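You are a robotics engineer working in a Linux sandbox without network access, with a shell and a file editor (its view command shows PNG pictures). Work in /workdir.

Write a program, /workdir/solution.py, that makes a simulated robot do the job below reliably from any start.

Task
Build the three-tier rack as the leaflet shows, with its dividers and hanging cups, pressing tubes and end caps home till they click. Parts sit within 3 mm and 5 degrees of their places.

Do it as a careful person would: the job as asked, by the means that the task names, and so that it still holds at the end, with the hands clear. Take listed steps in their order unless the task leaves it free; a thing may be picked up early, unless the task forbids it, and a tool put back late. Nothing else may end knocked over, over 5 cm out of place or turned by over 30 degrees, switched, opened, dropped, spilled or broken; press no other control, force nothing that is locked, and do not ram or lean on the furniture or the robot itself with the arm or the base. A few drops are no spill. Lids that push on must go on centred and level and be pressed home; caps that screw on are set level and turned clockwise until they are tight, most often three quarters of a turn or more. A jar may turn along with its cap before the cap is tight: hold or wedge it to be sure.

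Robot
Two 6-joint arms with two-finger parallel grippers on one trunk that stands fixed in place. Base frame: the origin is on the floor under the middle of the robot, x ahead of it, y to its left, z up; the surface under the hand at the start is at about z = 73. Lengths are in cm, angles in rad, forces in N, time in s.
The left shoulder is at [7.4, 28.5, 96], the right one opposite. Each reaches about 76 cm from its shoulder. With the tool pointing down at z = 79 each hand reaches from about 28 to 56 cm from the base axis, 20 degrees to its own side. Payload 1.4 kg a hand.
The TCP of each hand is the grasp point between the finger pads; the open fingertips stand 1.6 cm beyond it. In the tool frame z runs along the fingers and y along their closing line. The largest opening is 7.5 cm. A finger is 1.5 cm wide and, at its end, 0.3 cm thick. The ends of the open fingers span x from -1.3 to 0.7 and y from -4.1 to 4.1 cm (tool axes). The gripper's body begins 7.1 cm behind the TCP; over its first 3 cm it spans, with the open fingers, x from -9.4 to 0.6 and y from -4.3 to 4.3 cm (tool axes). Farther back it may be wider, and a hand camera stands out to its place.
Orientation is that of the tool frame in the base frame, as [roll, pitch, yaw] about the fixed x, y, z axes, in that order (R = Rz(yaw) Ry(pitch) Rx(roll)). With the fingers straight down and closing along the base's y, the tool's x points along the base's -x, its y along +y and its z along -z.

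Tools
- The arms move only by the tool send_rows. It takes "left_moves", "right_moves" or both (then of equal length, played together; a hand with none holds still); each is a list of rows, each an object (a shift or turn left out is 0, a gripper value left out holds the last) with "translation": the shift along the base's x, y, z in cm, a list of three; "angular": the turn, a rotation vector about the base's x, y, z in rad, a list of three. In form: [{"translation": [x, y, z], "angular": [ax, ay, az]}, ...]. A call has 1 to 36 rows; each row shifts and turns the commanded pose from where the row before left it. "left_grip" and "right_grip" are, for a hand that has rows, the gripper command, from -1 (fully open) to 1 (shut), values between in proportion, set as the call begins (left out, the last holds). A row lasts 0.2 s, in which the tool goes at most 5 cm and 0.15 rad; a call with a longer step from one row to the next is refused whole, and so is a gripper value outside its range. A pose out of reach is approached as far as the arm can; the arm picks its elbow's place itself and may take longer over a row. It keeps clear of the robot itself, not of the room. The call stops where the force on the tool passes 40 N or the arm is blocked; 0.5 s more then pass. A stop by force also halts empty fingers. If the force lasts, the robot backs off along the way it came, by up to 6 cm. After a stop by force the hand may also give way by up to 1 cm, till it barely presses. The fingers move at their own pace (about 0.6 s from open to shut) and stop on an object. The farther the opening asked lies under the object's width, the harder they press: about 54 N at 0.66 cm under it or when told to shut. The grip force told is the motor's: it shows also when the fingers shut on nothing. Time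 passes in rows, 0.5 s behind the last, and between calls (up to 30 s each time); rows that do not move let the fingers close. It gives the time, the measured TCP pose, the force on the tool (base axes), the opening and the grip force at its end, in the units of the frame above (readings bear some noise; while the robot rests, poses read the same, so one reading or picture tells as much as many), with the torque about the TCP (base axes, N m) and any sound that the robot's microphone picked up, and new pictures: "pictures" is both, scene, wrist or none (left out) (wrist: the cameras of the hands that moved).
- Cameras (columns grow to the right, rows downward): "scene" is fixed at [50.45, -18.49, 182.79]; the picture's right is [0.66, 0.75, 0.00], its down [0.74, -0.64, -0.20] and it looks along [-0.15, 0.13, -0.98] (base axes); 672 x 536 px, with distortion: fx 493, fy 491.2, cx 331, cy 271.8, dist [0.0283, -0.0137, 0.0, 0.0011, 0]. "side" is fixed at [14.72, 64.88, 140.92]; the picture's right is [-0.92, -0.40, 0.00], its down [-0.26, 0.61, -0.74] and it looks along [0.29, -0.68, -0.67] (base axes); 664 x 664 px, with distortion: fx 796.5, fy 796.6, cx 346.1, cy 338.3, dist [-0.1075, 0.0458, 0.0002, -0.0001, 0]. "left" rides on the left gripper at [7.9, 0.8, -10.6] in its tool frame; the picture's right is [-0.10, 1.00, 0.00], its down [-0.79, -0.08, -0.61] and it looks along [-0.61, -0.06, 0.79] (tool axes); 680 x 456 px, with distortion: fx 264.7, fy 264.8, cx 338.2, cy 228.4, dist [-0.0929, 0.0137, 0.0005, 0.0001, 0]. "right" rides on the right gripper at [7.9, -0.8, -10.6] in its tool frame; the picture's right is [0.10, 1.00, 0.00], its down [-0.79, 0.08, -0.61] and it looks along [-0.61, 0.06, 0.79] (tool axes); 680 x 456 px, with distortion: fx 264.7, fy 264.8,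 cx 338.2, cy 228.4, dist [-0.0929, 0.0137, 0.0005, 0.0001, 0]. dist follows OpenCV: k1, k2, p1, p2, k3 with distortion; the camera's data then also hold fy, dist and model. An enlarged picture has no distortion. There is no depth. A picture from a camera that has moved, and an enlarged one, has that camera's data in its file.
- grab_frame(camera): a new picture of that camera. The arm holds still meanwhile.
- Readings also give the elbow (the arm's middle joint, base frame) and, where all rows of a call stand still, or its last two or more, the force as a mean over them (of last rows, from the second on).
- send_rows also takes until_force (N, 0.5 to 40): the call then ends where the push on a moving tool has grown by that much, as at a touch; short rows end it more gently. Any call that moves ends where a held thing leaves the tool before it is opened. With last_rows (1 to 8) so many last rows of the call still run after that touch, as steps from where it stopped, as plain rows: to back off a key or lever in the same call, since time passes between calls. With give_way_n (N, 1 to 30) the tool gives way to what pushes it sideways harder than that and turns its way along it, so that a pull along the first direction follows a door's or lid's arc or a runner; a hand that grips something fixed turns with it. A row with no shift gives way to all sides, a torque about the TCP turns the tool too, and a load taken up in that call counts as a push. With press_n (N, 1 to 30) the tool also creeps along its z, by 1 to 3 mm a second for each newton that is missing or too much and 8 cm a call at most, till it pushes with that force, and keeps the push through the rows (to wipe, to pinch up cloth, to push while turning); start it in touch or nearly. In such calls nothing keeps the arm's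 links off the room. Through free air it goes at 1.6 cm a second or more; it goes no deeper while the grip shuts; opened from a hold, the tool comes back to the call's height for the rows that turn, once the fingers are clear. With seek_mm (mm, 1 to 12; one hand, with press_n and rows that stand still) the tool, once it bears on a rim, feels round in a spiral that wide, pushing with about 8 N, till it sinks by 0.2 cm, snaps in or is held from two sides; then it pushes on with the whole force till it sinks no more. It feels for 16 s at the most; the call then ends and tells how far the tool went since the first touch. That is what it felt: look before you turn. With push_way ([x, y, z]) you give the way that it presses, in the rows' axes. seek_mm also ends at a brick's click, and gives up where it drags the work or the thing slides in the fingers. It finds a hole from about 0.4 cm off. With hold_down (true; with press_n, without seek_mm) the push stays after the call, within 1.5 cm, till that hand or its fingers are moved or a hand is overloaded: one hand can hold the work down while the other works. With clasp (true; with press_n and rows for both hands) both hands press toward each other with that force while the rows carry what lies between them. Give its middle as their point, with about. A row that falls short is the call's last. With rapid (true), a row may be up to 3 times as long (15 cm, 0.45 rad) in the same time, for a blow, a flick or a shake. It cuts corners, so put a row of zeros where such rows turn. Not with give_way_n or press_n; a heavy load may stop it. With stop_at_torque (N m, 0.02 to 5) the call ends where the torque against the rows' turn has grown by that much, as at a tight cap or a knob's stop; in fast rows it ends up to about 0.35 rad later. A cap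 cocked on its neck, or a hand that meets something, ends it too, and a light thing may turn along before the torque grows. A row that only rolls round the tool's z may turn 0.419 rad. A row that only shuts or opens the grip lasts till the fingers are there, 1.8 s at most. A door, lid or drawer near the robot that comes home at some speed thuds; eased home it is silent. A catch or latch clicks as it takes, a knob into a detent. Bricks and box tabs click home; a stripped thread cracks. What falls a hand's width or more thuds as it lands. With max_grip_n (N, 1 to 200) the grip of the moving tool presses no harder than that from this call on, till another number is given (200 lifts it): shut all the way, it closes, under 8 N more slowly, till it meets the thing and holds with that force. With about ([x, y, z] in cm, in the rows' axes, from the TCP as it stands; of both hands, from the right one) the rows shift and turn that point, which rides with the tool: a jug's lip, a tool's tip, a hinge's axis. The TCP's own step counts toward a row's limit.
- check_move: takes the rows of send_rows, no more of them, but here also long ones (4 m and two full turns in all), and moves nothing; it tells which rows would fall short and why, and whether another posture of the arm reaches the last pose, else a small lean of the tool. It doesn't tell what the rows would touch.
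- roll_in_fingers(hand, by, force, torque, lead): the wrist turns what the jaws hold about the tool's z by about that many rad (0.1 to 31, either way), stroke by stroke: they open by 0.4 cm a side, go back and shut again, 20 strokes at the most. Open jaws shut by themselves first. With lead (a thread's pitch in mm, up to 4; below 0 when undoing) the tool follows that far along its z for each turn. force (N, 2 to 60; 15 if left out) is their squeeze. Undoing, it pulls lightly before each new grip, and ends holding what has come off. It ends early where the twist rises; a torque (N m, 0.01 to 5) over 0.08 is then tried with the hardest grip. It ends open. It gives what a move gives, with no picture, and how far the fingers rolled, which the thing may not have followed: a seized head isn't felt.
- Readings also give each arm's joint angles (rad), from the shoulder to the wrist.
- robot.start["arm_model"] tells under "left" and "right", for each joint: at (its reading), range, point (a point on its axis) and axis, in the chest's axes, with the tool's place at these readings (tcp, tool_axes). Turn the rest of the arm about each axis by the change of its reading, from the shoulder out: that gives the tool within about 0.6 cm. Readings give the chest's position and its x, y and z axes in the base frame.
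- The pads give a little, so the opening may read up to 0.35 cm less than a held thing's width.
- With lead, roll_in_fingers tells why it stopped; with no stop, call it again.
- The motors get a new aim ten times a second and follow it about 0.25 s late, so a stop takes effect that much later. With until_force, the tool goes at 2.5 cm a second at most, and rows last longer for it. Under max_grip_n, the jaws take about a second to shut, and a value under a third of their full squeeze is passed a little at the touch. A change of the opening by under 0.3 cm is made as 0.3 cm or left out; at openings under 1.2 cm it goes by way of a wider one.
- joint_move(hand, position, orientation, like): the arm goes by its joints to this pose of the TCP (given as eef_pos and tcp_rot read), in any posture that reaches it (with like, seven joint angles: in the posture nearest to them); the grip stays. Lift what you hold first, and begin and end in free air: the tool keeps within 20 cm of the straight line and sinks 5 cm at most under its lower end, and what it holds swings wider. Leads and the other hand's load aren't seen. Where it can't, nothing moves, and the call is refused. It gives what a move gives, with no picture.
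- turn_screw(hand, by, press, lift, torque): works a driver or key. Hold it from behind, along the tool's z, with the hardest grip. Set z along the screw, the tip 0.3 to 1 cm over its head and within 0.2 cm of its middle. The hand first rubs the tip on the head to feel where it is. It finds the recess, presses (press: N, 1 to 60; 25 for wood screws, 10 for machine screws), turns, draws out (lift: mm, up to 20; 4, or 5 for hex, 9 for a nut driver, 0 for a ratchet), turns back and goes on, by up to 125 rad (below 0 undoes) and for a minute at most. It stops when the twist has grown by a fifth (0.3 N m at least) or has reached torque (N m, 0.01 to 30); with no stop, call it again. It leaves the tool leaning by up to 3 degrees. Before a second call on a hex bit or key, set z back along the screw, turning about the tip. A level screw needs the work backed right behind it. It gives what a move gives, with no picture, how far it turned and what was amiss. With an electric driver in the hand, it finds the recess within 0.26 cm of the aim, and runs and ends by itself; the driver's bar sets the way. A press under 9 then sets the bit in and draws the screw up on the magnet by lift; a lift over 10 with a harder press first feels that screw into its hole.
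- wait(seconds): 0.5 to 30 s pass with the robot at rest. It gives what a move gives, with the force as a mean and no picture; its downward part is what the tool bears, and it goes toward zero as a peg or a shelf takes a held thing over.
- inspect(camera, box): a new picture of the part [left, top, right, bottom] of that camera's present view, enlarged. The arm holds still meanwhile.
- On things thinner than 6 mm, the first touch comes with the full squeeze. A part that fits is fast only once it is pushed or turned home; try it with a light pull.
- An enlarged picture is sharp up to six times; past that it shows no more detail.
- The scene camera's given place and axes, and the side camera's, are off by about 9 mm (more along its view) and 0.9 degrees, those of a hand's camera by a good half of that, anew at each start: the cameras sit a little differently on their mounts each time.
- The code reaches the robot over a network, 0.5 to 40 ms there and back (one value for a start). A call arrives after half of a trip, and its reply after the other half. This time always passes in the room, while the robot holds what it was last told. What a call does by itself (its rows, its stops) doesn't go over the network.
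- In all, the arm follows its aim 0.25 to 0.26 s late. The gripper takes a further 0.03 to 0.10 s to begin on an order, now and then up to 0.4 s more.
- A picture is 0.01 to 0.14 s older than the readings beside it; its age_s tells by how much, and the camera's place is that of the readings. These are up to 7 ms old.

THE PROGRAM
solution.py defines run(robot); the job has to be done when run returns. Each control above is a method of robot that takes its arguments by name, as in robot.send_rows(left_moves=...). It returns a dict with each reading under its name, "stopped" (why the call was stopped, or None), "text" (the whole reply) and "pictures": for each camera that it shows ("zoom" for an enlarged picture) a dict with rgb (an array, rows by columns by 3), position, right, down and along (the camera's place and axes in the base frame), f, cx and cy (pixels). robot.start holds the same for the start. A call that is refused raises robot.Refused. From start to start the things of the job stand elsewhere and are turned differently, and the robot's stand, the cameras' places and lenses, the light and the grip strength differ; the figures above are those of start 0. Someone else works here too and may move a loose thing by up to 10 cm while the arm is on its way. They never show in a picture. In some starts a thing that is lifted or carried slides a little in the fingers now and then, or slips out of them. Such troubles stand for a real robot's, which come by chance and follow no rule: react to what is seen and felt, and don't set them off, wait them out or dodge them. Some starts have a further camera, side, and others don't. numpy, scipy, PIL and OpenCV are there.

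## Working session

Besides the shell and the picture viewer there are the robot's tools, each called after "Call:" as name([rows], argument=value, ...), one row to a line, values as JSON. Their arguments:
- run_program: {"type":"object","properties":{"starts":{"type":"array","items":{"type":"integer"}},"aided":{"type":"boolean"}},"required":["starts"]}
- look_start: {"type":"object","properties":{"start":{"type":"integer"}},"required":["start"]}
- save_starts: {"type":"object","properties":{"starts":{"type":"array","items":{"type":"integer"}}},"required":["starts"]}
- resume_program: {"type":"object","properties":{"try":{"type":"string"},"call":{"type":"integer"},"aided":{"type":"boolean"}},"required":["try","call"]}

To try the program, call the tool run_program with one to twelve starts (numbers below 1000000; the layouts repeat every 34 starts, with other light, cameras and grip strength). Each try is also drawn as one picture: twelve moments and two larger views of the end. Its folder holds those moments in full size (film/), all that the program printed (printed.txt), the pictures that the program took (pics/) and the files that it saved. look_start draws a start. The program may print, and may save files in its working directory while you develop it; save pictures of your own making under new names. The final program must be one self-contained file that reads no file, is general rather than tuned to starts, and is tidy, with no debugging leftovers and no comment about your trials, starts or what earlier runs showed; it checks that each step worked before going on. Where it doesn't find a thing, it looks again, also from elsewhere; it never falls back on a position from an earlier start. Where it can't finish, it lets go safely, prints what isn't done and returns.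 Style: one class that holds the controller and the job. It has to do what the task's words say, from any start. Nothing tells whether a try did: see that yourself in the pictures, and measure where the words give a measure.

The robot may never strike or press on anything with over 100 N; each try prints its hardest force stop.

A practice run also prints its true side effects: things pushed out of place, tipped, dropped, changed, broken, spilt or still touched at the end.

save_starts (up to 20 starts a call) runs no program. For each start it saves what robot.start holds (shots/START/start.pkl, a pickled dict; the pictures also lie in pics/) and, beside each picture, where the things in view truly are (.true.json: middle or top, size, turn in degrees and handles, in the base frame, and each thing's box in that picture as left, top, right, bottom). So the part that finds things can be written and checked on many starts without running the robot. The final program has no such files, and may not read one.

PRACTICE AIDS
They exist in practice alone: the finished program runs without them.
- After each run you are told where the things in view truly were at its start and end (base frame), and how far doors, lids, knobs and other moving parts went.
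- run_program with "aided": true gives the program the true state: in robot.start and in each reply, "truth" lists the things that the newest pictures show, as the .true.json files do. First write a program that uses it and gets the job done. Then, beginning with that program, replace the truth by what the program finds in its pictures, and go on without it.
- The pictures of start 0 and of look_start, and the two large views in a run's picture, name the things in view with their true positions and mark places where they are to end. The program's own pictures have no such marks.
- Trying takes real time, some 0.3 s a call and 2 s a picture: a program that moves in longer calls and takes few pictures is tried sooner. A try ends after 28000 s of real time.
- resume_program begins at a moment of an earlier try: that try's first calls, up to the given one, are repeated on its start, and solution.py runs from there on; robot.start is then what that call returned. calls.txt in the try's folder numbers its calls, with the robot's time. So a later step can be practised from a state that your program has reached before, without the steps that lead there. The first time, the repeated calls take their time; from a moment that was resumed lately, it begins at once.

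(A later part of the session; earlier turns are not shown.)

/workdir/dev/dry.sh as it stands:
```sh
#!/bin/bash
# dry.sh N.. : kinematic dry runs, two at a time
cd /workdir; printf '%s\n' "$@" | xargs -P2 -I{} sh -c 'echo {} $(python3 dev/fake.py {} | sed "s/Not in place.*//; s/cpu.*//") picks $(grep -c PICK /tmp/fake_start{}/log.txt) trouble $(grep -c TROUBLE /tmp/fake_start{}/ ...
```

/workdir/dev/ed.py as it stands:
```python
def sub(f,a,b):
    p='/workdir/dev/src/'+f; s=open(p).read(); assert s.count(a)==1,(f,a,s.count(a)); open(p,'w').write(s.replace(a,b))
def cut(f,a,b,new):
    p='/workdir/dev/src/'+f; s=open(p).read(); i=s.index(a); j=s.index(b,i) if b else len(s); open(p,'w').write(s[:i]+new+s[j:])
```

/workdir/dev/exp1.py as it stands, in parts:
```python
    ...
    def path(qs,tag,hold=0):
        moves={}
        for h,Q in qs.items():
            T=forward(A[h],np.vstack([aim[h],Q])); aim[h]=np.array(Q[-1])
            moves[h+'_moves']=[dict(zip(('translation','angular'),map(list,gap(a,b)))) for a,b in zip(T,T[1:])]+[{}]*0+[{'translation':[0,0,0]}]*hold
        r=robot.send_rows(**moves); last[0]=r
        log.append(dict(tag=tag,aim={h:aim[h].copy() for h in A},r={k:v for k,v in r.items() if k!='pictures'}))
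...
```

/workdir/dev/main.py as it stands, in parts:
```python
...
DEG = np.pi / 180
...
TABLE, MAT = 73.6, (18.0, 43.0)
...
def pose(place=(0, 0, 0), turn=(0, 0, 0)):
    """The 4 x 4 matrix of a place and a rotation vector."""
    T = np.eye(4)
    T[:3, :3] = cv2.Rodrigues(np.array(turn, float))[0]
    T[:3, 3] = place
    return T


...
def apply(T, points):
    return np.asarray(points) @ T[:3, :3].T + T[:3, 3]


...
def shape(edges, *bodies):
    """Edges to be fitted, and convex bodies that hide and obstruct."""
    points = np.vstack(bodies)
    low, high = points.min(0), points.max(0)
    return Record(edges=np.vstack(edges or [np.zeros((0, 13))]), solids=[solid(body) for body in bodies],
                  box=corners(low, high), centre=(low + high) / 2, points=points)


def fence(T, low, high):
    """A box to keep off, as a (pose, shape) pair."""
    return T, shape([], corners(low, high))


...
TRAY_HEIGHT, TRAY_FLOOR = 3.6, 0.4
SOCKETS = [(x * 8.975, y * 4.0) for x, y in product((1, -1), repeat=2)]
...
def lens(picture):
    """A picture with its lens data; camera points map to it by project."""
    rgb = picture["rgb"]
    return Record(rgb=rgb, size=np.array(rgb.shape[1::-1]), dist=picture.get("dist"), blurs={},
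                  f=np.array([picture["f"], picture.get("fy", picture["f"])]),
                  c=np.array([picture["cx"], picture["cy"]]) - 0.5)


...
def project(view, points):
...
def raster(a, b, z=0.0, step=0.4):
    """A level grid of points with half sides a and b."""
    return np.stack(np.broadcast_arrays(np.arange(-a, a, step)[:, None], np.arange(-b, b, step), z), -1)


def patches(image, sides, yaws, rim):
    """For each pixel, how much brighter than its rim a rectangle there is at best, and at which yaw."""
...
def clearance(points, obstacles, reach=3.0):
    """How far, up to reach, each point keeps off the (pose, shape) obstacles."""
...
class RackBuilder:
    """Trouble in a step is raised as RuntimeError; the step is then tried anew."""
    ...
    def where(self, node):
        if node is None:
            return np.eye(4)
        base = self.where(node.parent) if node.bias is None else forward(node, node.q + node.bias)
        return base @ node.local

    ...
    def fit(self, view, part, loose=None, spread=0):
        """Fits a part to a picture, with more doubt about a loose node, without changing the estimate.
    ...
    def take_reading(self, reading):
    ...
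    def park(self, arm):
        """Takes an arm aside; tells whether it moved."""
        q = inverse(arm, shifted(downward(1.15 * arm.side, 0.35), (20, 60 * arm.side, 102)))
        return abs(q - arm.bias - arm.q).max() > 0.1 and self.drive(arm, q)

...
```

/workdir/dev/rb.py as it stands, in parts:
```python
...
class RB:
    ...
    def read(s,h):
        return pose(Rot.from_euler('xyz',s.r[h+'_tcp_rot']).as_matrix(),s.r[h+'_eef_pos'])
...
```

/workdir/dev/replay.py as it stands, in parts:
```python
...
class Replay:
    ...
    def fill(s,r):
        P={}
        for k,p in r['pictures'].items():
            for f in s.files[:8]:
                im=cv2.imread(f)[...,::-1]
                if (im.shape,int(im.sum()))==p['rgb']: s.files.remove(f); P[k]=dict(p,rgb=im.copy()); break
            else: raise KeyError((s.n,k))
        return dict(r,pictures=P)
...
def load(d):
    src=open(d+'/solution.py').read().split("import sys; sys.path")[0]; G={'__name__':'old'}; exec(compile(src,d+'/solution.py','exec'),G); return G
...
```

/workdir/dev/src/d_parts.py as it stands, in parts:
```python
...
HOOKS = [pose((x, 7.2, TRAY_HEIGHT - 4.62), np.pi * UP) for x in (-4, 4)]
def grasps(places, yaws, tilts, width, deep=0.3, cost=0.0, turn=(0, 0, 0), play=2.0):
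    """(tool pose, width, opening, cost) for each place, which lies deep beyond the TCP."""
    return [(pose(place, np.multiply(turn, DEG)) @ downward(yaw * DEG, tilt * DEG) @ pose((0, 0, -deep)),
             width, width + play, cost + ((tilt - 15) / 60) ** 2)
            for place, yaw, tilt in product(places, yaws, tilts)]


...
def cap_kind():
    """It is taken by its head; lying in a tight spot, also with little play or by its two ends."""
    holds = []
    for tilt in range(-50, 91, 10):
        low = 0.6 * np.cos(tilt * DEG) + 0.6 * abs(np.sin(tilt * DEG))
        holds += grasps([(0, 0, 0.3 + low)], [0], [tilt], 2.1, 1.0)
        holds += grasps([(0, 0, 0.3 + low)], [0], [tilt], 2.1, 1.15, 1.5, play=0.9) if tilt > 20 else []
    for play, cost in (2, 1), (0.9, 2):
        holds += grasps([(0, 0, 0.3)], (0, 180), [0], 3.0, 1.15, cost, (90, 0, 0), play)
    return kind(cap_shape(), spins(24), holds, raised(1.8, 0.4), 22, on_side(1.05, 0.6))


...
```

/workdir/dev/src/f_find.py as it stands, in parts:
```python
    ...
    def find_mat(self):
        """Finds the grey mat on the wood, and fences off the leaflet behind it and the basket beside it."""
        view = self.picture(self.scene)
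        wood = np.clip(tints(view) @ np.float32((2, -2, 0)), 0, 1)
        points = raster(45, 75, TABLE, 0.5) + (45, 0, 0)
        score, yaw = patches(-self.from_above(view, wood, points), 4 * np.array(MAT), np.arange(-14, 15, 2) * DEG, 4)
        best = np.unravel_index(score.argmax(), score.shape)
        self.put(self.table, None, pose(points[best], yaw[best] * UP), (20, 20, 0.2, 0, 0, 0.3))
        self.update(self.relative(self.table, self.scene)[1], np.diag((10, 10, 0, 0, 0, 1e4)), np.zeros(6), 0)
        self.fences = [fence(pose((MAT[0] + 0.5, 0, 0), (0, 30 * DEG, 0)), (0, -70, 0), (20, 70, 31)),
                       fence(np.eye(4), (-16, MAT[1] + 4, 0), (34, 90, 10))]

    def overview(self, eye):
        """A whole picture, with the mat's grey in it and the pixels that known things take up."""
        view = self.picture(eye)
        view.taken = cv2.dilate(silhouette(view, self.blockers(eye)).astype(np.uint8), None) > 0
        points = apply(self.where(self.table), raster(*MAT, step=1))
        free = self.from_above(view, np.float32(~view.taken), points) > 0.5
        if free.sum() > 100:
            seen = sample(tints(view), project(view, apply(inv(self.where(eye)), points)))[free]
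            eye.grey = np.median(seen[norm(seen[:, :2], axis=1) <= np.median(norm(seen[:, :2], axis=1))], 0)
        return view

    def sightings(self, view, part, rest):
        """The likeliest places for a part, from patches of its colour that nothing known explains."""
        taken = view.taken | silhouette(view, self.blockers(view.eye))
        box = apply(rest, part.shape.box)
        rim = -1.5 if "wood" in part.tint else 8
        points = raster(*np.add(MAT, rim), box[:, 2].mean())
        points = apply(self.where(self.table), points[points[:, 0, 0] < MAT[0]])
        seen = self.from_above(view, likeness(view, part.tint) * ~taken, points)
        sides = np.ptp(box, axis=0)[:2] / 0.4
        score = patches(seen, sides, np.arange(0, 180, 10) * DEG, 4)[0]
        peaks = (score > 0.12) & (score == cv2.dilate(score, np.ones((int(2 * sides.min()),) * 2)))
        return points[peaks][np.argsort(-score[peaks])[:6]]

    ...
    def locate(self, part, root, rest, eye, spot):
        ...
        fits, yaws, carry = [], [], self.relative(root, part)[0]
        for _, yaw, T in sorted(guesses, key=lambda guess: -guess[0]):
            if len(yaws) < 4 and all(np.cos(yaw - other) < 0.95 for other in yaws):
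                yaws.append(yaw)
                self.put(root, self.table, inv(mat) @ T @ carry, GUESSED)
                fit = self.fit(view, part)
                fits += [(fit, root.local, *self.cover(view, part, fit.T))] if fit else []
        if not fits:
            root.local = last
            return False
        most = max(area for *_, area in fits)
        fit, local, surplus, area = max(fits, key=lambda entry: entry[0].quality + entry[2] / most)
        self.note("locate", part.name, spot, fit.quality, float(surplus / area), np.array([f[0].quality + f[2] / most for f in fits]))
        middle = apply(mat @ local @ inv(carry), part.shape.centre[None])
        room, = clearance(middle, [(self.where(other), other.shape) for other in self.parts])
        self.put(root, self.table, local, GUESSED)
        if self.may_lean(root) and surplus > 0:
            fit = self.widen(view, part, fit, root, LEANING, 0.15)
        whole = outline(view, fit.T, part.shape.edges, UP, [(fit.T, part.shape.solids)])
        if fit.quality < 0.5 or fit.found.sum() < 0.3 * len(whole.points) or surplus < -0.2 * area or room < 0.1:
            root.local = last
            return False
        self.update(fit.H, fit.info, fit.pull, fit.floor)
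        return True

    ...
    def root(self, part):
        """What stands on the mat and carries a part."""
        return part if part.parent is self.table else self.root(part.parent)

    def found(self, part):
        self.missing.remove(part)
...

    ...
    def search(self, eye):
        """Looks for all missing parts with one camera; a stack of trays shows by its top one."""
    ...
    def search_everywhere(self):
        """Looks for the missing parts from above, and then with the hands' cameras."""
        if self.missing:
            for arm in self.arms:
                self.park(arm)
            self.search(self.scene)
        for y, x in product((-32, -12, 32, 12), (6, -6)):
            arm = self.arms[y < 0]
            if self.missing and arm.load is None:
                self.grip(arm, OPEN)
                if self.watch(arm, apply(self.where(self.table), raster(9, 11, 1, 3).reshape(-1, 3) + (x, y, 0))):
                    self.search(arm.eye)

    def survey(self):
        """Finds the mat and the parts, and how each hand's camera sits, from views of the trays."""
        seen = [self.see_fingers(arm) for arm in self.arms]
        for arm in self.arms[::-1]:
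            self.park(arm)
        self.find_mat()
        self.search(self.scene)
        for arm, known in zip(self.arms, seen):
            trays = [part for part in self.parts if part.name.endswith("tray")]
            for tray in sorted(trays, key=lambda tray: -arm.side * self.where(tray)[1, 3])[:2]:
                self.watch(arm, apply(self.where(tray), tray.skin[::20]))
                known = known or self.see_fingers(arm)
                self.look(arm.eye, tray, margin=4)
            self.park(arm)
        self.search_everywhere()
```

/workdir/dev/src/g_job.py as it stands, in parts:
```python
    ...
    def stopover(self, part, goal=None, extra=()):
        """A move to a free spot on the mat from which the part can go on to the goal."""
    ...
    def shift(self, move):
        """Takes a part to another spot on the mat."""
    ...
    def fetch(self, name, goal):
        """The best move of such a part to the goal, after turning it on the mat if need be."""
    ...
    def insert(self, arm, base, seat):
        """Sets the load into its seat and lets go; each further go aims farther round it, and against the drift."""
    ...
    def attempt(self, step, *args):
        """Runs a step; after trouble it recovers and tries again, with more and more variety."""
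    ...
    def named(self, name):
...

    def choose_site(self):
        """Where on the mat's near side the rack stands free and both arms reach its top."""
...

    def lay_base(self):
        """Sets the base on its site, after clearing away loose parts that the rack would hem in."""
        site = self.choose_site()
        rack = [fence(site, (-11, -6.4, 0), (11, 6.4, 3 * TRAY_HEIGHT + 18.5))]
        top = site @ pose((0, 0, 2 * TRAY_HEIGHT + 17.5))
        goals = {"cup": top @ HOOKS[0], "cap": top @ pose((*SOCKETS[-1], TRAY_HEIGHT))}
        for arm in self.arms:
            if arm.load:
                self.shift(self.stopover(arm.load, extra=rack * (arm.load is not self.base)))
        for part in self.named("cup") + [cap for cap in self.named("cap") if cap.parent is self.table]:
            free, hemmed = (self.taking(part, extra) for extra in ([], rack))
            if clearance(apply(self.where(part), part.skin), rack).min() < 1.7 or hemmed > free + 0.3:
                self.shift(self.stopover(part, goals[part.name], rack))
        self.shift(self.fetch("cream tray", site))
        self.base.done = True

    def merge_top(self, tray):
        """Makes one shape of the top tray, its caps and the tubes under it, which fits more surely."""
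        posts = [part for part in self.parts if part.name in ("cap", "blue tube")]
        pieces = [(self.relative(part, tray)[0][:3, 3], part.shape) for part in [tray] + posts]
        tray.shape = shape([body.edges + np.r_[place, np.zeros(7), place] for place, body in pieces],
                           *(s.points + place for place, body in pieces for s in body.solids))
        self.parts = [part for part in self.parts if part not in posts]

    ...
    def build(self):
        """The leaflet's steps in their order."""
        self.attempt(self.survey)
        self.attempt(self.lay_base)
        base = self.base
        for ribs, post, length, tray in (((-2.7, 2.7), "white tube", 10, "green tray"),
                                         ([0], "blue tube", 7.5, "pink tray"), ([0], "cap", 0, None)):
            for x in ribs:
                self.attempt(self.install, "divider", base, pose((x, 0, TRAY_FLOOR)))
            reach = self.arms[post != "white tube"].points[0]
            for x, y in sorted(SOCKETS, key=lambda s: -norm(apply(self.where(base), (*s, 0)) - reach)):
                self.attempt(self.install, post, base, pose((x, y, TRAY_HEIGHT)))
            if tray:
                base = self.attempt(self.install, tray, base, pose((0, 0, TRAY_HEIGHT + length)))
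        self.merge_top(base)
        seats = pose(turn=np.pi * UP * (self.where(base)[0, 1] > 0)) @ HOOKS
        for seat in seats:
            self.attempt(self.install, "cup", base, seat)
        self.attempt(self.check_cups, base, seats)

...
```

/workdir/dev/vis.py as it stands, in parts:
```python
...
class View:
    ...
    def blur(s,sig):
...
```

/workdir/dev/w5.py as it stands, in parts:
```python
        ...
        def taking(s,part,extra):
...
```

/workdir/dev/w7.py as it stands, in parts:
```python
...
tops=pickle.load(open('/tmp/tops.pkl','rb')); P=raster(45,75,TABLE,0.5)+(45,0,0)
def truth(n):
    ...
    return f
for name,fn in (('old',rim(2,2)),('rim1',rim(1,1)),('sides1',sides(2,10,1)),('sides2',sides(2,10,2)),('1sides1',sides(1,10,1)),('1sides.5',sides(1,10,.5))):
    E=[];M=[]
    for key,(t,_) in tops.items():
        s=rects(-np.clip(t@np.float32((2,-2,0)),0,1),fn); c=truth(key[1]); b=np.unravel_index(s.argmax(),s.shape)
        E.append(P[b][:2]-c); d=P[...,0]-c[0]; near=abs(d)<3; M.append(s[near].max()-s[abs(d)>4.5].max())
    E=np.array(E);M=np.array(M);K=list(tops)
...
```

```bash
cd /workdir && python3 - <<'EOF'
import pickle,cv2,numpy as np
t=pickle.load(open('/tmp/tops.pkl','rb'))
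rows=[]
for k in [('run',137),('shot',504),('shot',32),('run',94)]:
    a,b=t[k]; w=(255*np.clip(a@np.float32((2,-2,0)),0,1)).astype(np.uint8)
    rows.append(np.vstack([b[::-1,::-1,::-1],np.dstack([w[::-1,::-1]]*3)]))
cv2.imwrite('/tmp/g.png',np.hstack(rows))
EOF
```

```text
(no output)
```

View /tmp/g.png

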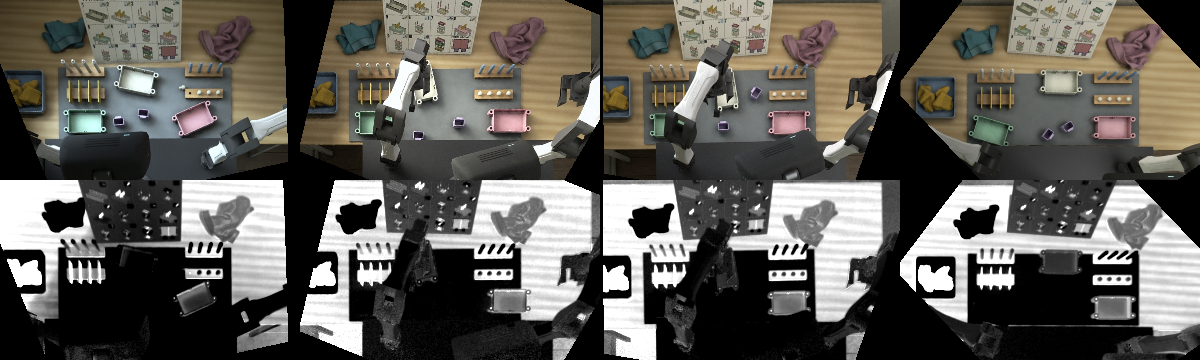

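```bash
cd /workdir && python3 - <<'EOF'
s=open('dev/w7.py').read()
i=s.index("for name,fn in"); j=s.index("\n",i)
s=s[:i]+"""def wrim(i,o,k):
    def f(a,b):
        out=np.maximum(a,b); A,B=(out<0)&(out>-i),(out>0)&(out<o); return (A/A.sum()-k*B/B.sum())*2/(1+k)
    return f
for name,fn in (('2 2 1.5',wrim(2,2,1.5)),('2 2 2',wrim(2,2,2)),('2 3 1.5',wrim(2,3,1.5)),('4 2 1.5',wrim(4,2,1.5)),('18 2 1',wrim(18,2,1)),('18 3 .7',wrim(18,3,.7)),('8 2 1',wrim(8,2,1))):"""+s[j:]
s=s.replace("near=abs(d)<3; M.append(s[near].max()-s[abs(d)>4.5].max())","near=abs(d)<3.6; k=np.where(near,s,-9).argmax(); d=P[...,0]-P[...,0].ravel()[k]; M.append(s[near].max()-s[abs(d)>3].max())")
open('dev/w7.py','w').write(s)
EOF
python3 dev/w7.py
```

```text
2 2 1.5 x [-3.5  -3.   -0.98  1.01 25.  ] y [-5.25 -1.   22.  ] margin [-0.05  0.19  1.91  3.06] [('run', 137), ('shot', 504), ('shot', 32), ('shot', 508)]
2 2 2 x [-3.5  -3.   -0.98  1.01 25.  ] y [-5.25 -1.   22.  ] margin [-0.82  0.26  1.95  3.  ] [('run', 137), ('shot', 504), ('run', 82), ('shot', 32)]
2 3 1.5 x [-3.5  -3.   -0.88  1.5  24.  ] y [-5.25 -1.   12.5 ] margin [-0.19  0.28  1.99  3.29] [('run', 137), ('shot', 504), ('shot', 32), ('shot', 508)]
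4 2 1.5 x [-5.89 -3.47 -0.99  1.01 25.5 ] y [-4.75 -1.   25.5 ] margin [-0.57  0.01  1.81  3.02] [('run', 137), ('shot', 504), ('shot', 32), ('shot', 508)]
18 2 1 x [-4.   -3.47 -0.99  1.   25.5 ] y [-9.5 -1.  21.5] margin [-0.23  0.16  1.1   2.06] [('run', 137), ('shot', 504), ('shot', 32), ('shot', 508)]
18 3 .7 x [-16.39  -3.5   -1.     1.5    2.5 ] y [-4.75 -1.    2.5 ] margin [-0.13 -0.08  1.14  1.85] [('shot', 32), ('shot', 508), ('shot', 504), ('run', 137)]
8 2 1 x [-5.89 -3.5  -1.    1.   25.5 ] y [-4.75 -1.   25.  ] margin [-0.17  0.04  1.46  2.51] [('run', 137), ('shot', 32), ('shot', 504), ('shot', 508)]
```

```bash
cd /workdir && python3 - <<'EOF'
s=open('dev/w7.py').read()
i=s.index("for name,fn in"); j=s.index("\n",i)
s=s[:i]+"""both=lambda f,k:(lambda a,b:f(a,b)+k*(np.maximum(a,b)<0)/(np.maximum(a,b)<0).sum())
for name,fn in (('2 2 2',wrim(2,2,2)),('2 3 2',wrim(2,3,2)),('2 2 3',wrim(2,2,3)),('2 2 2+.5',both(wrim(2,2,2),.5)),('2 2 3+.5',both(wrim(2,2,3),.5)),('2 2 3+1',both(wrim(2,2,3),1)),('2 3 3+.6',both(wrim(2,3,3),.6))):"""+s[j:]
s=s.replace("c=truth(key[1]);","s[(P[...,0]>58)|(abs(P[...,1])>30)]=-9; c=truth(key[1]);")
open('dev/w7.py','w').write(s)
EOF
python3 dev/w7.py
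```

```text
2 2 2 x [-3.5  -3.   -0.98  1.01 21.  ] y [-5.25 -1.   21.5 ] margin [-0.38  0.4   1.95  3.14] [('run', 137), ('shot', 504), ('shot', 32), ('shot', 508)]
2 3 2 x [-3.5  -3.   -0.88  1.5  21.  ] y [-5.25 -1.   21.5 ] margin [-0.25  0.5   2.13  3.26] [('run', 137), ('shot', 504), ('shot', 32), ('shot', 508)]
2 2 3 x [-3.5  -3.   -0.98  1.5  21.  ] y [-5.25 -0.86 21.5 ] margin [-1.22  0.23  1.77  2.93] [('run', 137), ('shot', 506), ('shot', 508), ('shot', 504)]
2 2 2+.5 x [-5.12 -3.09 -0.98  1.    2.  ] y [-5.25 -1.    2.5 ] margin [-0.01  0.23  2.31  3.41] [('shot', 504), ('shot', 32), ('run', 137), ('shot', 508)]
2 2 3+.5 x [-3.5  -3.   -0.98  1.01 21.  ] y [-5.25 -1.   21.5 ] margin [-0.22  0.4   2.21  3.39] [('run', 137), ('shot', 504), ('shot', 32), ('shot', 508)]
2 2 3+1 x [-5.12 -3.09 -0.99  1.    2.  ] y [-5.25 -1.    2.5 ] margin [-0.04  0.27  2.41  3.69] [('shot', 504), ('shot', 32), ('run', 137), ('shot', 508)]
2 3 3+.6 x [-3.5  -3.   -0.88  1.5   2.5 ] y [-5.25 -1.    2.5 ] margin [0.14 0.47 2.59 3.71] [('run', 137), ('shot', 504), ('shot', 32), ('shot', 508)]
```

```bash
cd /workdir && cat > dev/w8.py <<'EOF'
exec(open('/workdir/dev/w7.py').read().split("def rim")[0])
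x,y=np.mgrid[-105:106,-105:106]/2
def score(w,o,kin,kall,L):
    op=cv2.morphologyEx(w,cv2.MORPH_OPEN,np.ones((1,L))); S=[]
    for yaw in np.arange(-6,7,2)*DEG:
        z=(x+1j*y)*np.exp(-1j*yaw); out=np.maximum(abs(z.real)-MAT[0],abs(z.imag)-MAT[1])
        m=lambda im,k:cv2.filter2D(im,-1,k/k.sum(),borderType=cv2.BORDER_CONSTANT)
        S.append(m(w,(out>0)&(out<o))-kin*m(op,(out<0)&(out>-2))-kall*m(op,out<0))
    return np.max(S,0)
for a in ((2,1,0,42),(2,1,1,42),(2,.5,1,42),(3,.5,1,42),(2,0,2,42),(3,0,2,42)):
    E=[];M=[]
    for key,(t,_) in tops.items():
        s=score(np.clip(t@np.float32((2,-2,0)),0,1),*a); c=truth(key[1]); b=np.unravel_index(s.argmax(),s.shape)
        E.append(P[b][:2]-c); d=P[...,0]-c[0]; near=abs(d)<3.6; k=np.where(near,s,-9).argmax(); d=P[...,0]-P[...,0].ravel()[k]; M.append(s[near].max()-s[abs(d)>3].max())
    E=np.array(E);M=np.array(M);K=list(tops)
    print(a,'x',np.percentile(E[:,0],[0,5,50,95,100]),'y',np.percentile(E[:,1],[0,50,100]),'margin',np.percentile(M*10,[0,2,10,50]),[K[i] for i in np.argsort(M)[:4]])
EOF
python3 dev/w8.py
```

```text
(2, 1, 0, 42) x [-3.5  -3.09 -1.    1.11 24.  ] y [-4.45 -0.5  21.5 ] margin [-0.19  0.21  1.64  2.99] [('run', 137), ('shot', 32), ('shot', 504), ('run', 82)]
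(2, 1, 1, 42) x [-3.5  -3.09 -1.    1.    2.  ] y [-4.45 -0.5  17.84] margin [0.52 0.71 2.18 3.89] [('run', 100), ('shot', 504), ('shot', 32), ('run', 137)]
(2, 0.5, 1, 42) x [-3.5 -3.  -1.   1.   2. ] y [-4.45 -0.5  18.5 ] margin [0.38 0.68 1.95 3.19] [('run', 137), ('shot', 504), ('shot', 32), ('shot', 508)]
(3, 0.5, 1, 42) x [-3.5  -3.09 -0.98  1.11  2.  ] y [-4.45 -0.5  11.  ] margin [0.21 0.74 2.16 3.25] [('run', 137), ('shot', 504), ('shot', 32), ('shot', 508)]
(2, 0, 2, 42) x [-3.5  -3.09 -0.99  1.    2.  ] y [-4.45 -0.5  18.5 ] margin [0.19 0.44 1.65 2.83] [('shot', 504), ('shot', 32), ('run', 137), ('run', 100)]
(3, 0, 2, 42) x [-3.5  -3.09 -0.89  1.5   2.  ] y [-4.45 -0.5  13.  ] margin [0.38 0.53 1.81 2.8 ] [('run', 137), ('shot', 504), ('run', 100), ('shot', 32)]
```

```bash
cd /workdir && python3 - <<'EOF'
s=open('dev/w8.py').read()
s=s.replace("def score(w,o,kin,kall,L):","def score(w,o,kin,kall,L,mix):").replace("; S=[]","*mix+(1-mix)*w; S=[]")
s=s.replace("((2,1,0,42),(2,1,1,42),(2,.5,1,42),(3,.5,1,42),(2,0,2,42),(3,0,2,42))","((2,1,0,42,0),(3,.33,.7,42,0),(2,1,1,42,.5),(2,1,1,42,.7),(3,.7,1,42,.6),(3,.7,.7,42,.7),(2.5,.8,.8,42,.75))")
s=s.replace("d=P[...,0]-c[0]; near=abs(d)<3.6; k=np.where(near,s,-9).argmax(); d=P[...,0]-P[...,0].ravel()[k]; M.append(s[near].max()-s[abs(d)>3].max())",
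 "near=(abs(P[...,:2]-c)<(3.6,6)).all(-1); k=np.where(near,s,-9).argmax(); d=abs(P-P.reshape(-1,3)[k]); M.append(s[near].max()-s[(d>(3,5,9)).any(-1)].max())")
open('dev/w8.py','w').write(s)
EOF
python3 dev/w8.py
```

```text
(2, 1, 0, 42, 0) x [-6.39 -3.5  -0.98  1.01  2.  ] y [-5.25 -1.    2.5 ] margin [-0.17 -0.05  1.07  1.7 ] [('shot', 504), ('run', 137), ('shot', 32), ('shot', 508)]
(3, 0.33, 0.7, 42, 0) x [-3.5  -3.   -0.89  1.5   2.5 ] y [-5.25 -1.    2.5 ] margin [0.01 0.21 0.72 1.32] [('shot', 504), ('shot', 32), ('run', 137), ('shot', 508)]
(2, 1, 1, 42, 0.5) x [-6.39 -3.09 -1.    1.01 51.61] y [-5.25 -0.6  64.34] margin [-0.68  0.06  0.69  1.61] [('run', 100), ('shot', 32), ('shot', 504), ('run', 137)]
(2, 1, 1, 42, 0.7) x [-3.5  -3.   -1.    1.01 51.61] y [-85.16  -0.5    3.  ] margin [-0.14  0.1   0.55  1.4 ] [('run', 100), ('shot', 506), ('run', 24), ('shot', 24)]
(3, 0.7, 1, 42, 0.6) x [-3.5  -3.   -0.98  1.11  2.  ] y [-4.45 -0.5   2.5 ] margin [0.21 0.34 0.72 1.38] [('shot', 504), ('shot', 32), ('run', 137), ('run', 100)]
(3, 0.7, 0.7, 42, 0.7) x [-3.5  -3.   -0.98  1.01  2.  ] y [-4.45 -0.5   3.  ] margin [0.27 0.32 0.58 1.24] [('shot', 21), ('run', 100), ('shot', 506), ('shot', 24)]
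(2.5, 0.8, 0.8, 42, 0.75) x [-3.5 -3.  -1.   1.   2. ] y [-4.45 -0.5   3.  ] margin [0.13 0.19 0.52 1.24] [('shot', 506), ('shot', 24), ('run', 24), ('shot', 21)]
```

```bash
cd /workdir && cat > dev/w9.py <<'EOF'
exec(open('/workdir/dev/w7.py').read().split("def rim")[0])
def score(t,k,rim,g):
    wood=np.clip(t@np.float32((2,-2,0)),0,1); light=t[...,2]+0*t[...,0]
    return patches((1-wood)*np.clip(1+g*(lum-np.median(lum[wood>.9])+k),0,1),4*np.array(MAT),np.arange(-6,7,2)*DEG,rim)[0]
for a in ((9,4,1),(.1,4,1),(.3,4,1),(.1,4,2),(.3,4,2),(.5,4,2),(.1,6,1),(0,4,.7)):
    E=[];M=[]
    for key,(t,rgb) in tops.items():
        lum=np.log(rgb[...,1].astype(np.float32)+4)
        s=score(t,*a); c=truth(key[1]); b=np.unravel_index(s.argmax(),s.shape)
        E.append(P[b][:2]-c); near=(abs(P[...,:2]-c)<(3.6,6)).all(-1); k=np.where(near,s,-9).argmax(); d=abs(P-P.reshape(-1,3)[k]); M.append(1-s[(d>(3,5,9)).any(-1)].max()/s[near].max())
    E=np.array(E);M=np.array(M);K=list(tops)
    print(a,'x',np.percentile(E[:,0],[0,5,50,95,100]),'y',np.percentile(E[:,1],[0,50,100]),'margin',np.percentile(M,[0,2,10,50]),[K[i] for i in np.argsort(M)[:4]])
EOF
python3 dev/w9.py
```

```text
(9, 4, 1) x [-29.96 -21.2   -1.5    1.11  33.61] y [-42.5  -0.5  42. ] margin [-1.13 -0.62 -0.29  0.1 ] [('run', 137), ('shot', 504), ('shot', 506), ('shot', 32)]
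(0.1, 4, 1) x [-24.    -3.    -0.98   1.5   35.  ] y [-34.   -1.   41.4] margin [-0.5  -0.06  0.18  0.27] [('run', 82), ('run', 137), ('run', 71), ('shot', 500)]
(0.3, 4, 1) x [-24.    -3.47  -1.     1.5   34.5 ] y [-33.   -1.   40.9] margin [-0.38 -0.12  0.11  0.28] [('run', 82), ('shot', 500), ('run', 137), ('shot', 504)]
(0.1, 4, 2) x [-3.5  -3.   -0.98  1.5  35.  ] y [-16.36  -1.    41.4 ] margin [-0.61 -0.11  0.14  0.24] [('run', 82), ('run', 137), ('run', 71), ('run', 139)]
(0.3, 4, 2) x [-24.    -3.09  -1.     1.5   35.  ] y [-34.   -1.   40.9] margin [-0.44 -0.1   0.17  0.28] [('run', 82), ('run', 137), ('shot', 500), ('shot', 504)]
(0.5, 4, 2) x [-24.   -3.5  -1.    1.5  35. ] y [-33.   -1.   40.9] margin [-0.34 -0.15  0.06  0.27] [('run', 82), ('shot', 500), ('shot', 504), ('run', 137)]
(0.1, 6, 1) x [-5.12 -3.09 -1.    1.5  34.5 ] y [-4.75 -1.   41.4 ] margin [-0.09 -0.05  0.13  0.26] [('run', 82), ('run', 137), ('run', 71), ('shot', 504)]
(0, 4, 0.7) x [-24.    -3.47  -0.98   1.5   34.5 ] y [-33.   -1.   41.4] margin [-0.5  -0.08  0.16  0.27] [('run', 82), ('run', 137), ('run', 71), ('shot', 506)]
```

```bash
cd /workdir && cat > dev/w9.py <<'EOF'
exec(open('/workdir/dev/w7.py').read().split("def rim")[0])
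def score(t,k,rim):
    wood=np.clip(t@np.float32((2,-2,0)),0,1)
    return patches(-wood,4*np.array(MAT),np.arange(-6,7,2)*DEG,rim)[0]-k*cv2.blur(wood,(172,72))-(norm(P[...,:2]-(40,0),axis=-1)/80)**4
for a in ((0,4),(.3,4),(.6,4),(1,4),(.5,5)):
    E=[];M=[]
    for key,(t,rgb) in tops.items():
        s=score(t,*a); c=truth(key[1]); b=np.unravel_index(s.argmax(),s.shape)
        E.append(P[b][:2]-c); near=(abs(P[...,:2]-c)<(3.6,6)).all(-1); k=np.where(near,s,-9).argmax(); d=abs(P-P.reshape(-1,3)[k]); M.append(s[near].max()-s[(d>(8,5,9)).any(-1)].max())
    E=np.array(E);M=np.array(M);K=list(tops)
    print(a,'x',np.percentile(E[:,0],[0,2,5,50,95,100]),'y',np.percentile(E[:,1],[0,50,100]),'margin',np.percentile(10*M,[0,2,10,50]),[K[i] for i in np.argsort(M)[:4]])
EOF
python3 dev/w9.py
```

```text
(0, 4) x [-6.39 -3.84 -3.5  -0.98  1.01  2.  ] y [-5.25 -1.    2.5 ] margin [0.61 0.78 1.11 1.71] [('run', 82), ('shot', 506), ('run', 137), ('run', 100)]
(0.3, 4) x [-6.39 -4.76 -3.5  -0.98  1.01  2.  ] y [-5.25 -1.    2.5 ] margin [0.61 0.74 1.17 1.83] [('run', 137), ('shot', 32), ('run', 82), ('shot', 508)]
(0.6, 4) x [-7.   -5.64 -3.5  -0.98  1.01  2.  ] y [-5.25 -1.    2.5 ] margin [0.32 0.57 1.26 1.98] [('run', 137), ('shot', 32), ('shot', 508), ('run', 94)]
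(1, 4) x [-7.   -5.64 -3.5  -0.98  1.01  2.  ] y [-5.25 -1.    2.5 ] margin [-0.01  0.15  1.15  2.09] [('shot', 32), ('run', 137), ('shot', 508), ('run', 94)]
(0.5, 5) x [-6.39 -4.76 -3.5  -1.    1.01  2.5 ] y [-4.75 -1.    2.5 ] margin [0.38 0.66 1.26 1.97] [('run', 137), ('shot', 32), ('shot', 508), ('run', 82)]
```

```bash
cd /workdir && grep -E "PICK|TROUBLE" runs/026_start160/log.txt | grep -B1 -A1 TROUBLE | cut -c1-100; cat > /tmp/e2.py <<'EOF'
import sys; sys.path.insert(0,'/workdir/dev')
from ed import *
sub('f_find.py','''        best = np.unravel_index(score.argmax(), score.shape)
''','''        score -= (norm(points - (40, 0, TABLE), axis=-1) / 80) ** 4
        best = np.unravel_index(score.argmax(), score.shape)
''')
sub('f_find.py','''"""Finds the grey mat on the wood, and fences off the leaflet behind it and the basket beside it."""''',
'''"""Finds the grey mat on the wood within reach; fences off the leaflet behind it and the basket beside it."""''')
sub('f_find.py','''    def overview(self, eye):''','''    def stretch_mat(self):
        """Takes the mat to lie under all holders, as they may hide its far edge."""
        ends = [apply(holder.local, holder.shape.box)[:, 0].max() + 1.5 for holder in self.named("holder")]
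        step = pose((max(ends + [MAT[0]]) - MAT[0], 0, 0))
        self.table.local = self.table.local @ step
        for part in self.parts:
            if part.parent is self.table:
                part.local = inv(step) @ part.local

    def overview(self, eye):''')
sub('f_find.py','''        rim = -1.5 if "wood" in part.tint else 8
        points = raster(*np.add(MAT, rim), box[:, 2].mean())
        points = apply(self.where(self.table), points[points[:, 0, 0] < MAT[0]])
''','''        wooden = "wood" in part.tint
        points = raster(*np.add(MAT, (3, -1.5) if wooden else (1.5, 8)), box[:, 2].mean())
        points = apply(self.where(self.table), points + (4.5 if wooden else -1.5, 0, 0))
''')
cut('f_find.py','''        if fit.quality < 0.5 or fit.found.sum()''','''            root.local = last
            return False
        self.update''','''        least = (0.68 if part.name.endswith(("tube", "cap")) else 0.5) - 0.05 * self.variety
        if min(fit.quality, fit.quality + surplus / area / 2 - 0.1, fit.found.sum() * 2 / len(whole.points)) < least \\
                or room < 0.1:
''')
sub('f_find.py','''        self.find_mat()
        self.search(self.scene)
''','''        if not self.parts:
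            self.find_mat()
        self.search(self.scene)
        self.stretch_mat()
''')
sub('f_find.py','''            self.park(arm)
        self.search_everywhere()''','''            self.park(arm)
        self.search_everywhere()
        self.stretch_mat()

    def count_parts(self):
        """Makes sure that all is found; only a cap is small enough to be left for later."""
        for part in self.missing:
            if part.name != "cap" or self.variety < 0.5:
                raise RuntimeError(f"no {part.name} is to be found")''')
cut('g_job.py','''    def lay_base(self):''','''    def merge_top''','''    def clear_site(self, site):
        """Moves loose parts away that the rack would hem in."""
        rack = [fence(site, (-11, -6.4, 0), (11, 6.4, 3 * TRAY_HEIGHT + 18.5))]
        top = site @ pose((0, 0, 2 * TRAY_HEIGHT + 17.5))
        goals = {"cup": top @ HOOKS[0], "cap": top @ pose((*SOCKETS[-1], TRAY_HEIGHT))}
        for arm in self.arms:
            if arm.load:
                self.shift(self.stopover(arm.load, extra=rack * (arm.load is not self.base)))
        for part in self.named("cup") + [cap for cap in self.named("cap") if cap.parent is self.table]:
            free, hemmed = (self.taking(part, extra) for extra in ([], rack))
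            near = clearance(apply(self.where(part), part.skin), rack).min() < 1.7
            if near and not self.base.done or hemmed > free + (1.5 if self.base.done else 0.3):
                self.shift(self.stopover(part, goals[part.name], rack))

    def lay_base(self):
        site = self.choose_site()
        self.clear_site(site)
        self.shift(self.fetch("cream tray", site))
        self.base.done = True

''')
sub('g_job.py','''        self.attempt(self.lay_base)
''','''        self.attempt(self.count_parts)
        self.attempt(self.lay_base)
        self.attempt(self.clear_site, self.where(self.base))
''')
sub('d_parts.py','''    """It is taken by its head; lying in a tight spot, also with little play or by its two ends."""''',
'''    """It is taken by its head; lying in a tight spot, also with little play, by its two ends or near its peg."""''')
sub('d_parts.py','''(90, 0, 0), play)
''','''(90, 0, 0), play)
        holds += grasps([(0, 0, 0.1)], [0], (-100, -90, -75, 75, 90, 100), 2.1, 1.15, cost + 1, play=play)
''')
EOF
python3 /tmp/e2.py && sed -n '/whole = outline/,/return True/p' dev/src/f_find.py; dev/build.sh; python3 dev/w5.py runs/026_start144 | tail -8
```

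```text
 495   695 PICK pink tray right [ 25.811 -16.941  76.199] z [-0.013  0.642 -0.767] strain 0.026 cost
 506   707 TROUBLE the right arm was stopped (stopped in row 5 (right hand): the held thing left the
 512   722 PICK pink tray right [ 24.9   -16.65   76.186] z [-0.027  0.642 -0.766] strain 0.057 cost
        whole = outline(view, fit.T, part.shape.edges, UP, [(fit.T, part.shape.solids)])
        least = (0.68 if part.name.endswith(("tube", "cap")) else 0.5) - 0.05 * self.variety
        if min(fit.quality, fit.quality + surplus / area / 2 - 0.1, fit.found.sum() * 2 / len(whole.points)) < least \
                or room < 0.1:
            root.local = last
            return False
        self.update(fit.H, fit.info, fit.pull, fit.floor)
        return True
0 5.447929699089905
0.5 5.013833699803524
1 4.912654225683821
1.7 4.859377030821292
without holder 2.2717950785294363
without pink tray 4.952315370336465
without cap 5.447929699089905
without green tray 5.447929699089905
```

Call:
save_starts(starts=[520,521,522,523,524,525,526,527,528,529,530,531,532,533,534,535,536,537,538,539])

```text
shots/520: start.pkl, pics/000_scene.true.json, pics/000_right.true.json, pics/000_left.true.json, pics/000_side.true.json
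shots/521: start.pkl, pics/000_scene.true.json, pics/000_right.true.json, pics/000_left.true.json, pics/000_side.true.json
shots/522: start.pkl, pics/000_scene.true.json, pics/000_right.true.json, pics/000_left.true.json, pics/000_side.true.json
shots/523: start.pkl, pics/000_scene.true.json, pics/000_right.true.json, pics/000_left.true.json, pics/000_side.true.json
shots/524: start.pkl, pics/000_scene.true.json, pics/000_right.true.json, pics/000_left.true.json, pics/000_side.true.json
shots/525: start.pkl, pics/000_scene.true.json, pics/000_right.true.json, pics/000_left.true.json, pics/000_side.true.json
shots/526: start.pkl, pics/000_scene.true.json, pics/000_right.true.json, pics/000_left.true.json, pics/000_side.true.json
shots/527: start.pkl, pics/000_scene.true.json, pics/000_right.true.json, pics/000_left.true.json, pics/000_side.true.json
shots/528: start.pkl, pics/000_scene.true.json, pics/000_right.true.json, pics/000_left.true.json, pics/000_side.true.json
shots/529: start.pkl, pics/000_scene.true.json, pics/000_right.true.json, pics/000_left.true.json, pics/000_side.true.json
shots/530: start.pkl, pics/000_scene.true.json, pics/000_right.true.json, pics/000_left.true.json, pics/000_side.true.json
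shots/531: start.pkl, pics/000_scene.true.json, pics/000_right.true.json, pics/000_left.true.json, pics/000_side.true.json
shots/532: start.pkl, pics/000_scene.true.json, pics/000_right.true.json, pics/000_left.true.json, pics/000_side.true.json
shots/533: start.pkl, pics/000_scene.true.json, pics/000_right.true.json, pics/000_left.true.json, pics/000_side.true.json
shots/534: start.pkl, pics/000_scene.true.json, pics/000_right.true.json, pics/000_left.true.json, pics/000_side.true.json
shots/535: start.pkl, pics/000_scene.true.json, pics/000_right.true.json, pics/000_left.true.json, pics/000_side.true.json
shots/536: start.pkl, pics/000_scene.true.json, pics/000_right.true.json, pics/000_left.true.json, pics/000_side.true.json
shots/537: start.pkl, pics/000_scene.true.json, pics/000_right.true.json, pics/000_left.true.json, pics/000_side.true.json
shots/538: start.pkl, pics/000_scene.true.json, pics/000_right.true.json, pics/000_left.true.json, pics/000_side.true.json
shots/539: start.pkl, pics/000_scene.true.json, pics/000_right.true.json, pics/000_left.true.json, pics/000_side.true.json
```

```bash
cd /workdir && cat > dev/w10.py <<'EOF'
"""scene-camera search on saved pictures, with an emulated zoom"""
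import sys,glob,json,pickle,os; sys.path.insert(0,'/workdir/dev')
from replay import *
from main import *
class Still:
    def __init__(s,start,p): s.start,s.p=start,p
    def grab_frame(s,camera): return dict(pictures={'scene':s.p})
    def inspect(s,camera,box):
        v=lens(s.p); k=v.size[0]/(box[2]-box[0]); f=v.f[0]*k; c=(v.c+.5-box[:2])*k
        x,y=np.meshgrid(np.arange(v.size[0]),np.arange(v.size[1]))
        u=project(v,np.stack([(x+.5-c[0])/f,(y+.5-c[1])/f,np.ones(x.shape)],-1)).astype(np.float32)
        return dict(pictures={'zoom':dict(s.p,rgb=cv2.remap(v.rgb,u[...,0],u[...,1],cv2.INTER_CUBIC),f=f,fy=f,cx=c[0],cy=c[1],dist=None)})
def test(n,start,p,reading=None):
    b=RackBuilder(Still(start,p)); notes=[]; b.note=lambda *a:notes.append(a)
    if reading: b.take_reading(reading)
    b.find_mat(); b.search(b.scene); b.stretch_mat()
    if b.missing: b.search(b.scene)
    things=json.load(open(f'/workdir/shots/{n if n>=500 else n%34}/pics/000_scene.true.json'))['things']
    key=lambda name:name.split()[-1]+(name.split()[0] if 'tray' in name and 'divider' not in name else 'w' if 'white' in name else '')
    wrong=[]
    for q in b.parts:
        c=apply(b.where(q),q.shape.centre)
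        if q.name=='cap': 
            h=[h for h in b.parts if h.carries==['cap']] if 0 else [h for h in b.parts if getattr(h,'carries',0)==['cap']]
            if not h or norm(b.where(h[0])[:2,3]-c[:2])>17: wrong.append(('cap',c.round()))
        elif 'holder' not in q.name and not any(key(t['name'])==key(q.name) and norm(t['centre'][:2]-c[:2])<7.5 for t in things): wrong.append((q.name,c.round()))
    w=np.array([t['centre'] for t in things if 'white' in t['name']]).mean(0)
    print(n,'mat',(b.where(b.table)[:2,3]-w[:2]+(14,28)).round(),'missing',' '.join(f'{k}x{[m.name for m in b.missing].count(k)}' for k in b.kit if any(m.name==k for m in b.missing)),'WRONG %s'%wrong if wrong else '',flush=True)
    return notes
if __name__=='__main__':
  for a in sys.argv[1:]:
    if a.isdigit():
        st=pickle.load(open(f'shots/{a}/start.pkl','rb')); test(int(a),st,st['pictures']['scene'])
    else:
        R=Replay(a,99); rd=None
        for nm,k,r in R.log:
            r=R.fill(r)
            if nm=='grab_frame' and k['camera']=='scene': break
            rd=r if 'left_width' in r else rd
        test(int(a.split('start')[1]),R.start,r['pictures']['scene'],rd)
EOF
time python3 dev/w10.py runs/026_start137 runs/026_start133 504
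```

```text
137 mat [2. 1.] missing green trayx1 cupx1 blue tubex1 capx1 
133 mat [ 1. -2.] missing cream trayx1 cupx2 holderx1 divider holderx1 dividerx4 blue tubex4 white tubex1 capx1 
504 mat [ 2. -3.] missing green trayx1 dividerx1 
real	0m45.096s
user	0m46.733s
sys	0m1.942s
```

```bash
cd /workdir && (python3 dev/w10.py $(seq 500 2 539) > /tmp/a.txt 2>&1 & python3 dev/w10.py $(seq 501 2 539) > /tmp/b.txt 2>&1; wait); sort /tmp/a.txt /tmp/b.txt | cut -c1-170
```

```text
500 mat [1. 1.] missing capx1 
501 mat [ 1. -1.] missing divider holderx1 dividerx4 blue tubex1 capx1 
502 mat [-0. -0.] missing cream trayx1 cupx1 blue tubex2 
503 mat [-1. -1.] missing capx1 
504 mat [ 2. -3.] missing green trayx1 dividerx1 
505 mat [ 2. -0.] missing blue tubex3 
506 mat [ 0. -1.] missing green trayx1 pink trayx1 capx1 
507 mat [-1. -1.] missing pink trayx1 cupx1 blue tubex3 capx2 
508 mat [ 1. -1.] missing green trayx1 
509 mat [ 0. -1.] missing blue tubex1 capx1 
510 mat [ 0. -2.] missing cupx1 blue tubex1 
511 mat [ 2. -2.] missing capx1 
512 mat [ 1. -1.] missing dividerx1 
513 mat [ 3. -3.] missing blue tubex2 capx1 
514 mat [ 2. -1.] missing blue tubex1 capx1 
515 mat [-1.  0.] missing cupx1 divider holderx1 dividerx4 capx1 
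516 mat [ 1. -0.] missing pink trayx1 cupx1 
517 mat [ 2. -2.] missing cupx1 
518 mat [ 1. -1.] missing blue tubex3 capx2 
519 mat [ 1. -1.] missing  
520 mat [ 0. -1.] missing  
521 mat [1. 0.] missing blue tubex1 
522 mat [2. 0.] missing cupx1 holderx2 blue tubex4 capx4 
523 mat [ 1. -1.] missing blue tubex2 capx1 
524 mat [ 1. -3.] missing pink trayx1 blue tubex1 capx1 
525 mat [-0.  0.] missing pink trayx1 holderx1 blue tubex3 capx4 
526 mat [0. 0.] missing  
527 mat [ 2. -0.] missing pink trayx1 cupx1 capx2 
528 mat [1. 0.] missing green trayx1 cupx1 dividerx1 
529 mat [ 1. -2.] missing pink trayx1 
530 mat [ 2. -2.] missing dividerx1 blue tubex2 capx2 
531 mat [ 0. -1.] missing capx1 
532 mat [ 3. -1.] missing green trayx1 cupx1 blue tubex1 
533 mat [ 2. -2.] missing pink trayx1 
534 mat [ 1. -0.] missing capx1 
535 mat [-1. -2.] missing holderx1 divider holderx1 dividerx4 white tubex4 capx1 
536 mat [ 1. -2.] missing pink trayx1 blue tubex1 capx1 
537 mat [ 1. -1.] missing blue tubex1 capx1 
538 mat [ 1. -0.] missing cupx1 blue tubex2 
539 mat [ 1. -0.] missing green trayx1 dividerx1 
```

```bash
cd /workdir && dev/dry.sh 8 20 2>&1 | tail -3
```

```text
8 picks 24 trouble 0;20 picks 25 trouble 0;
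```

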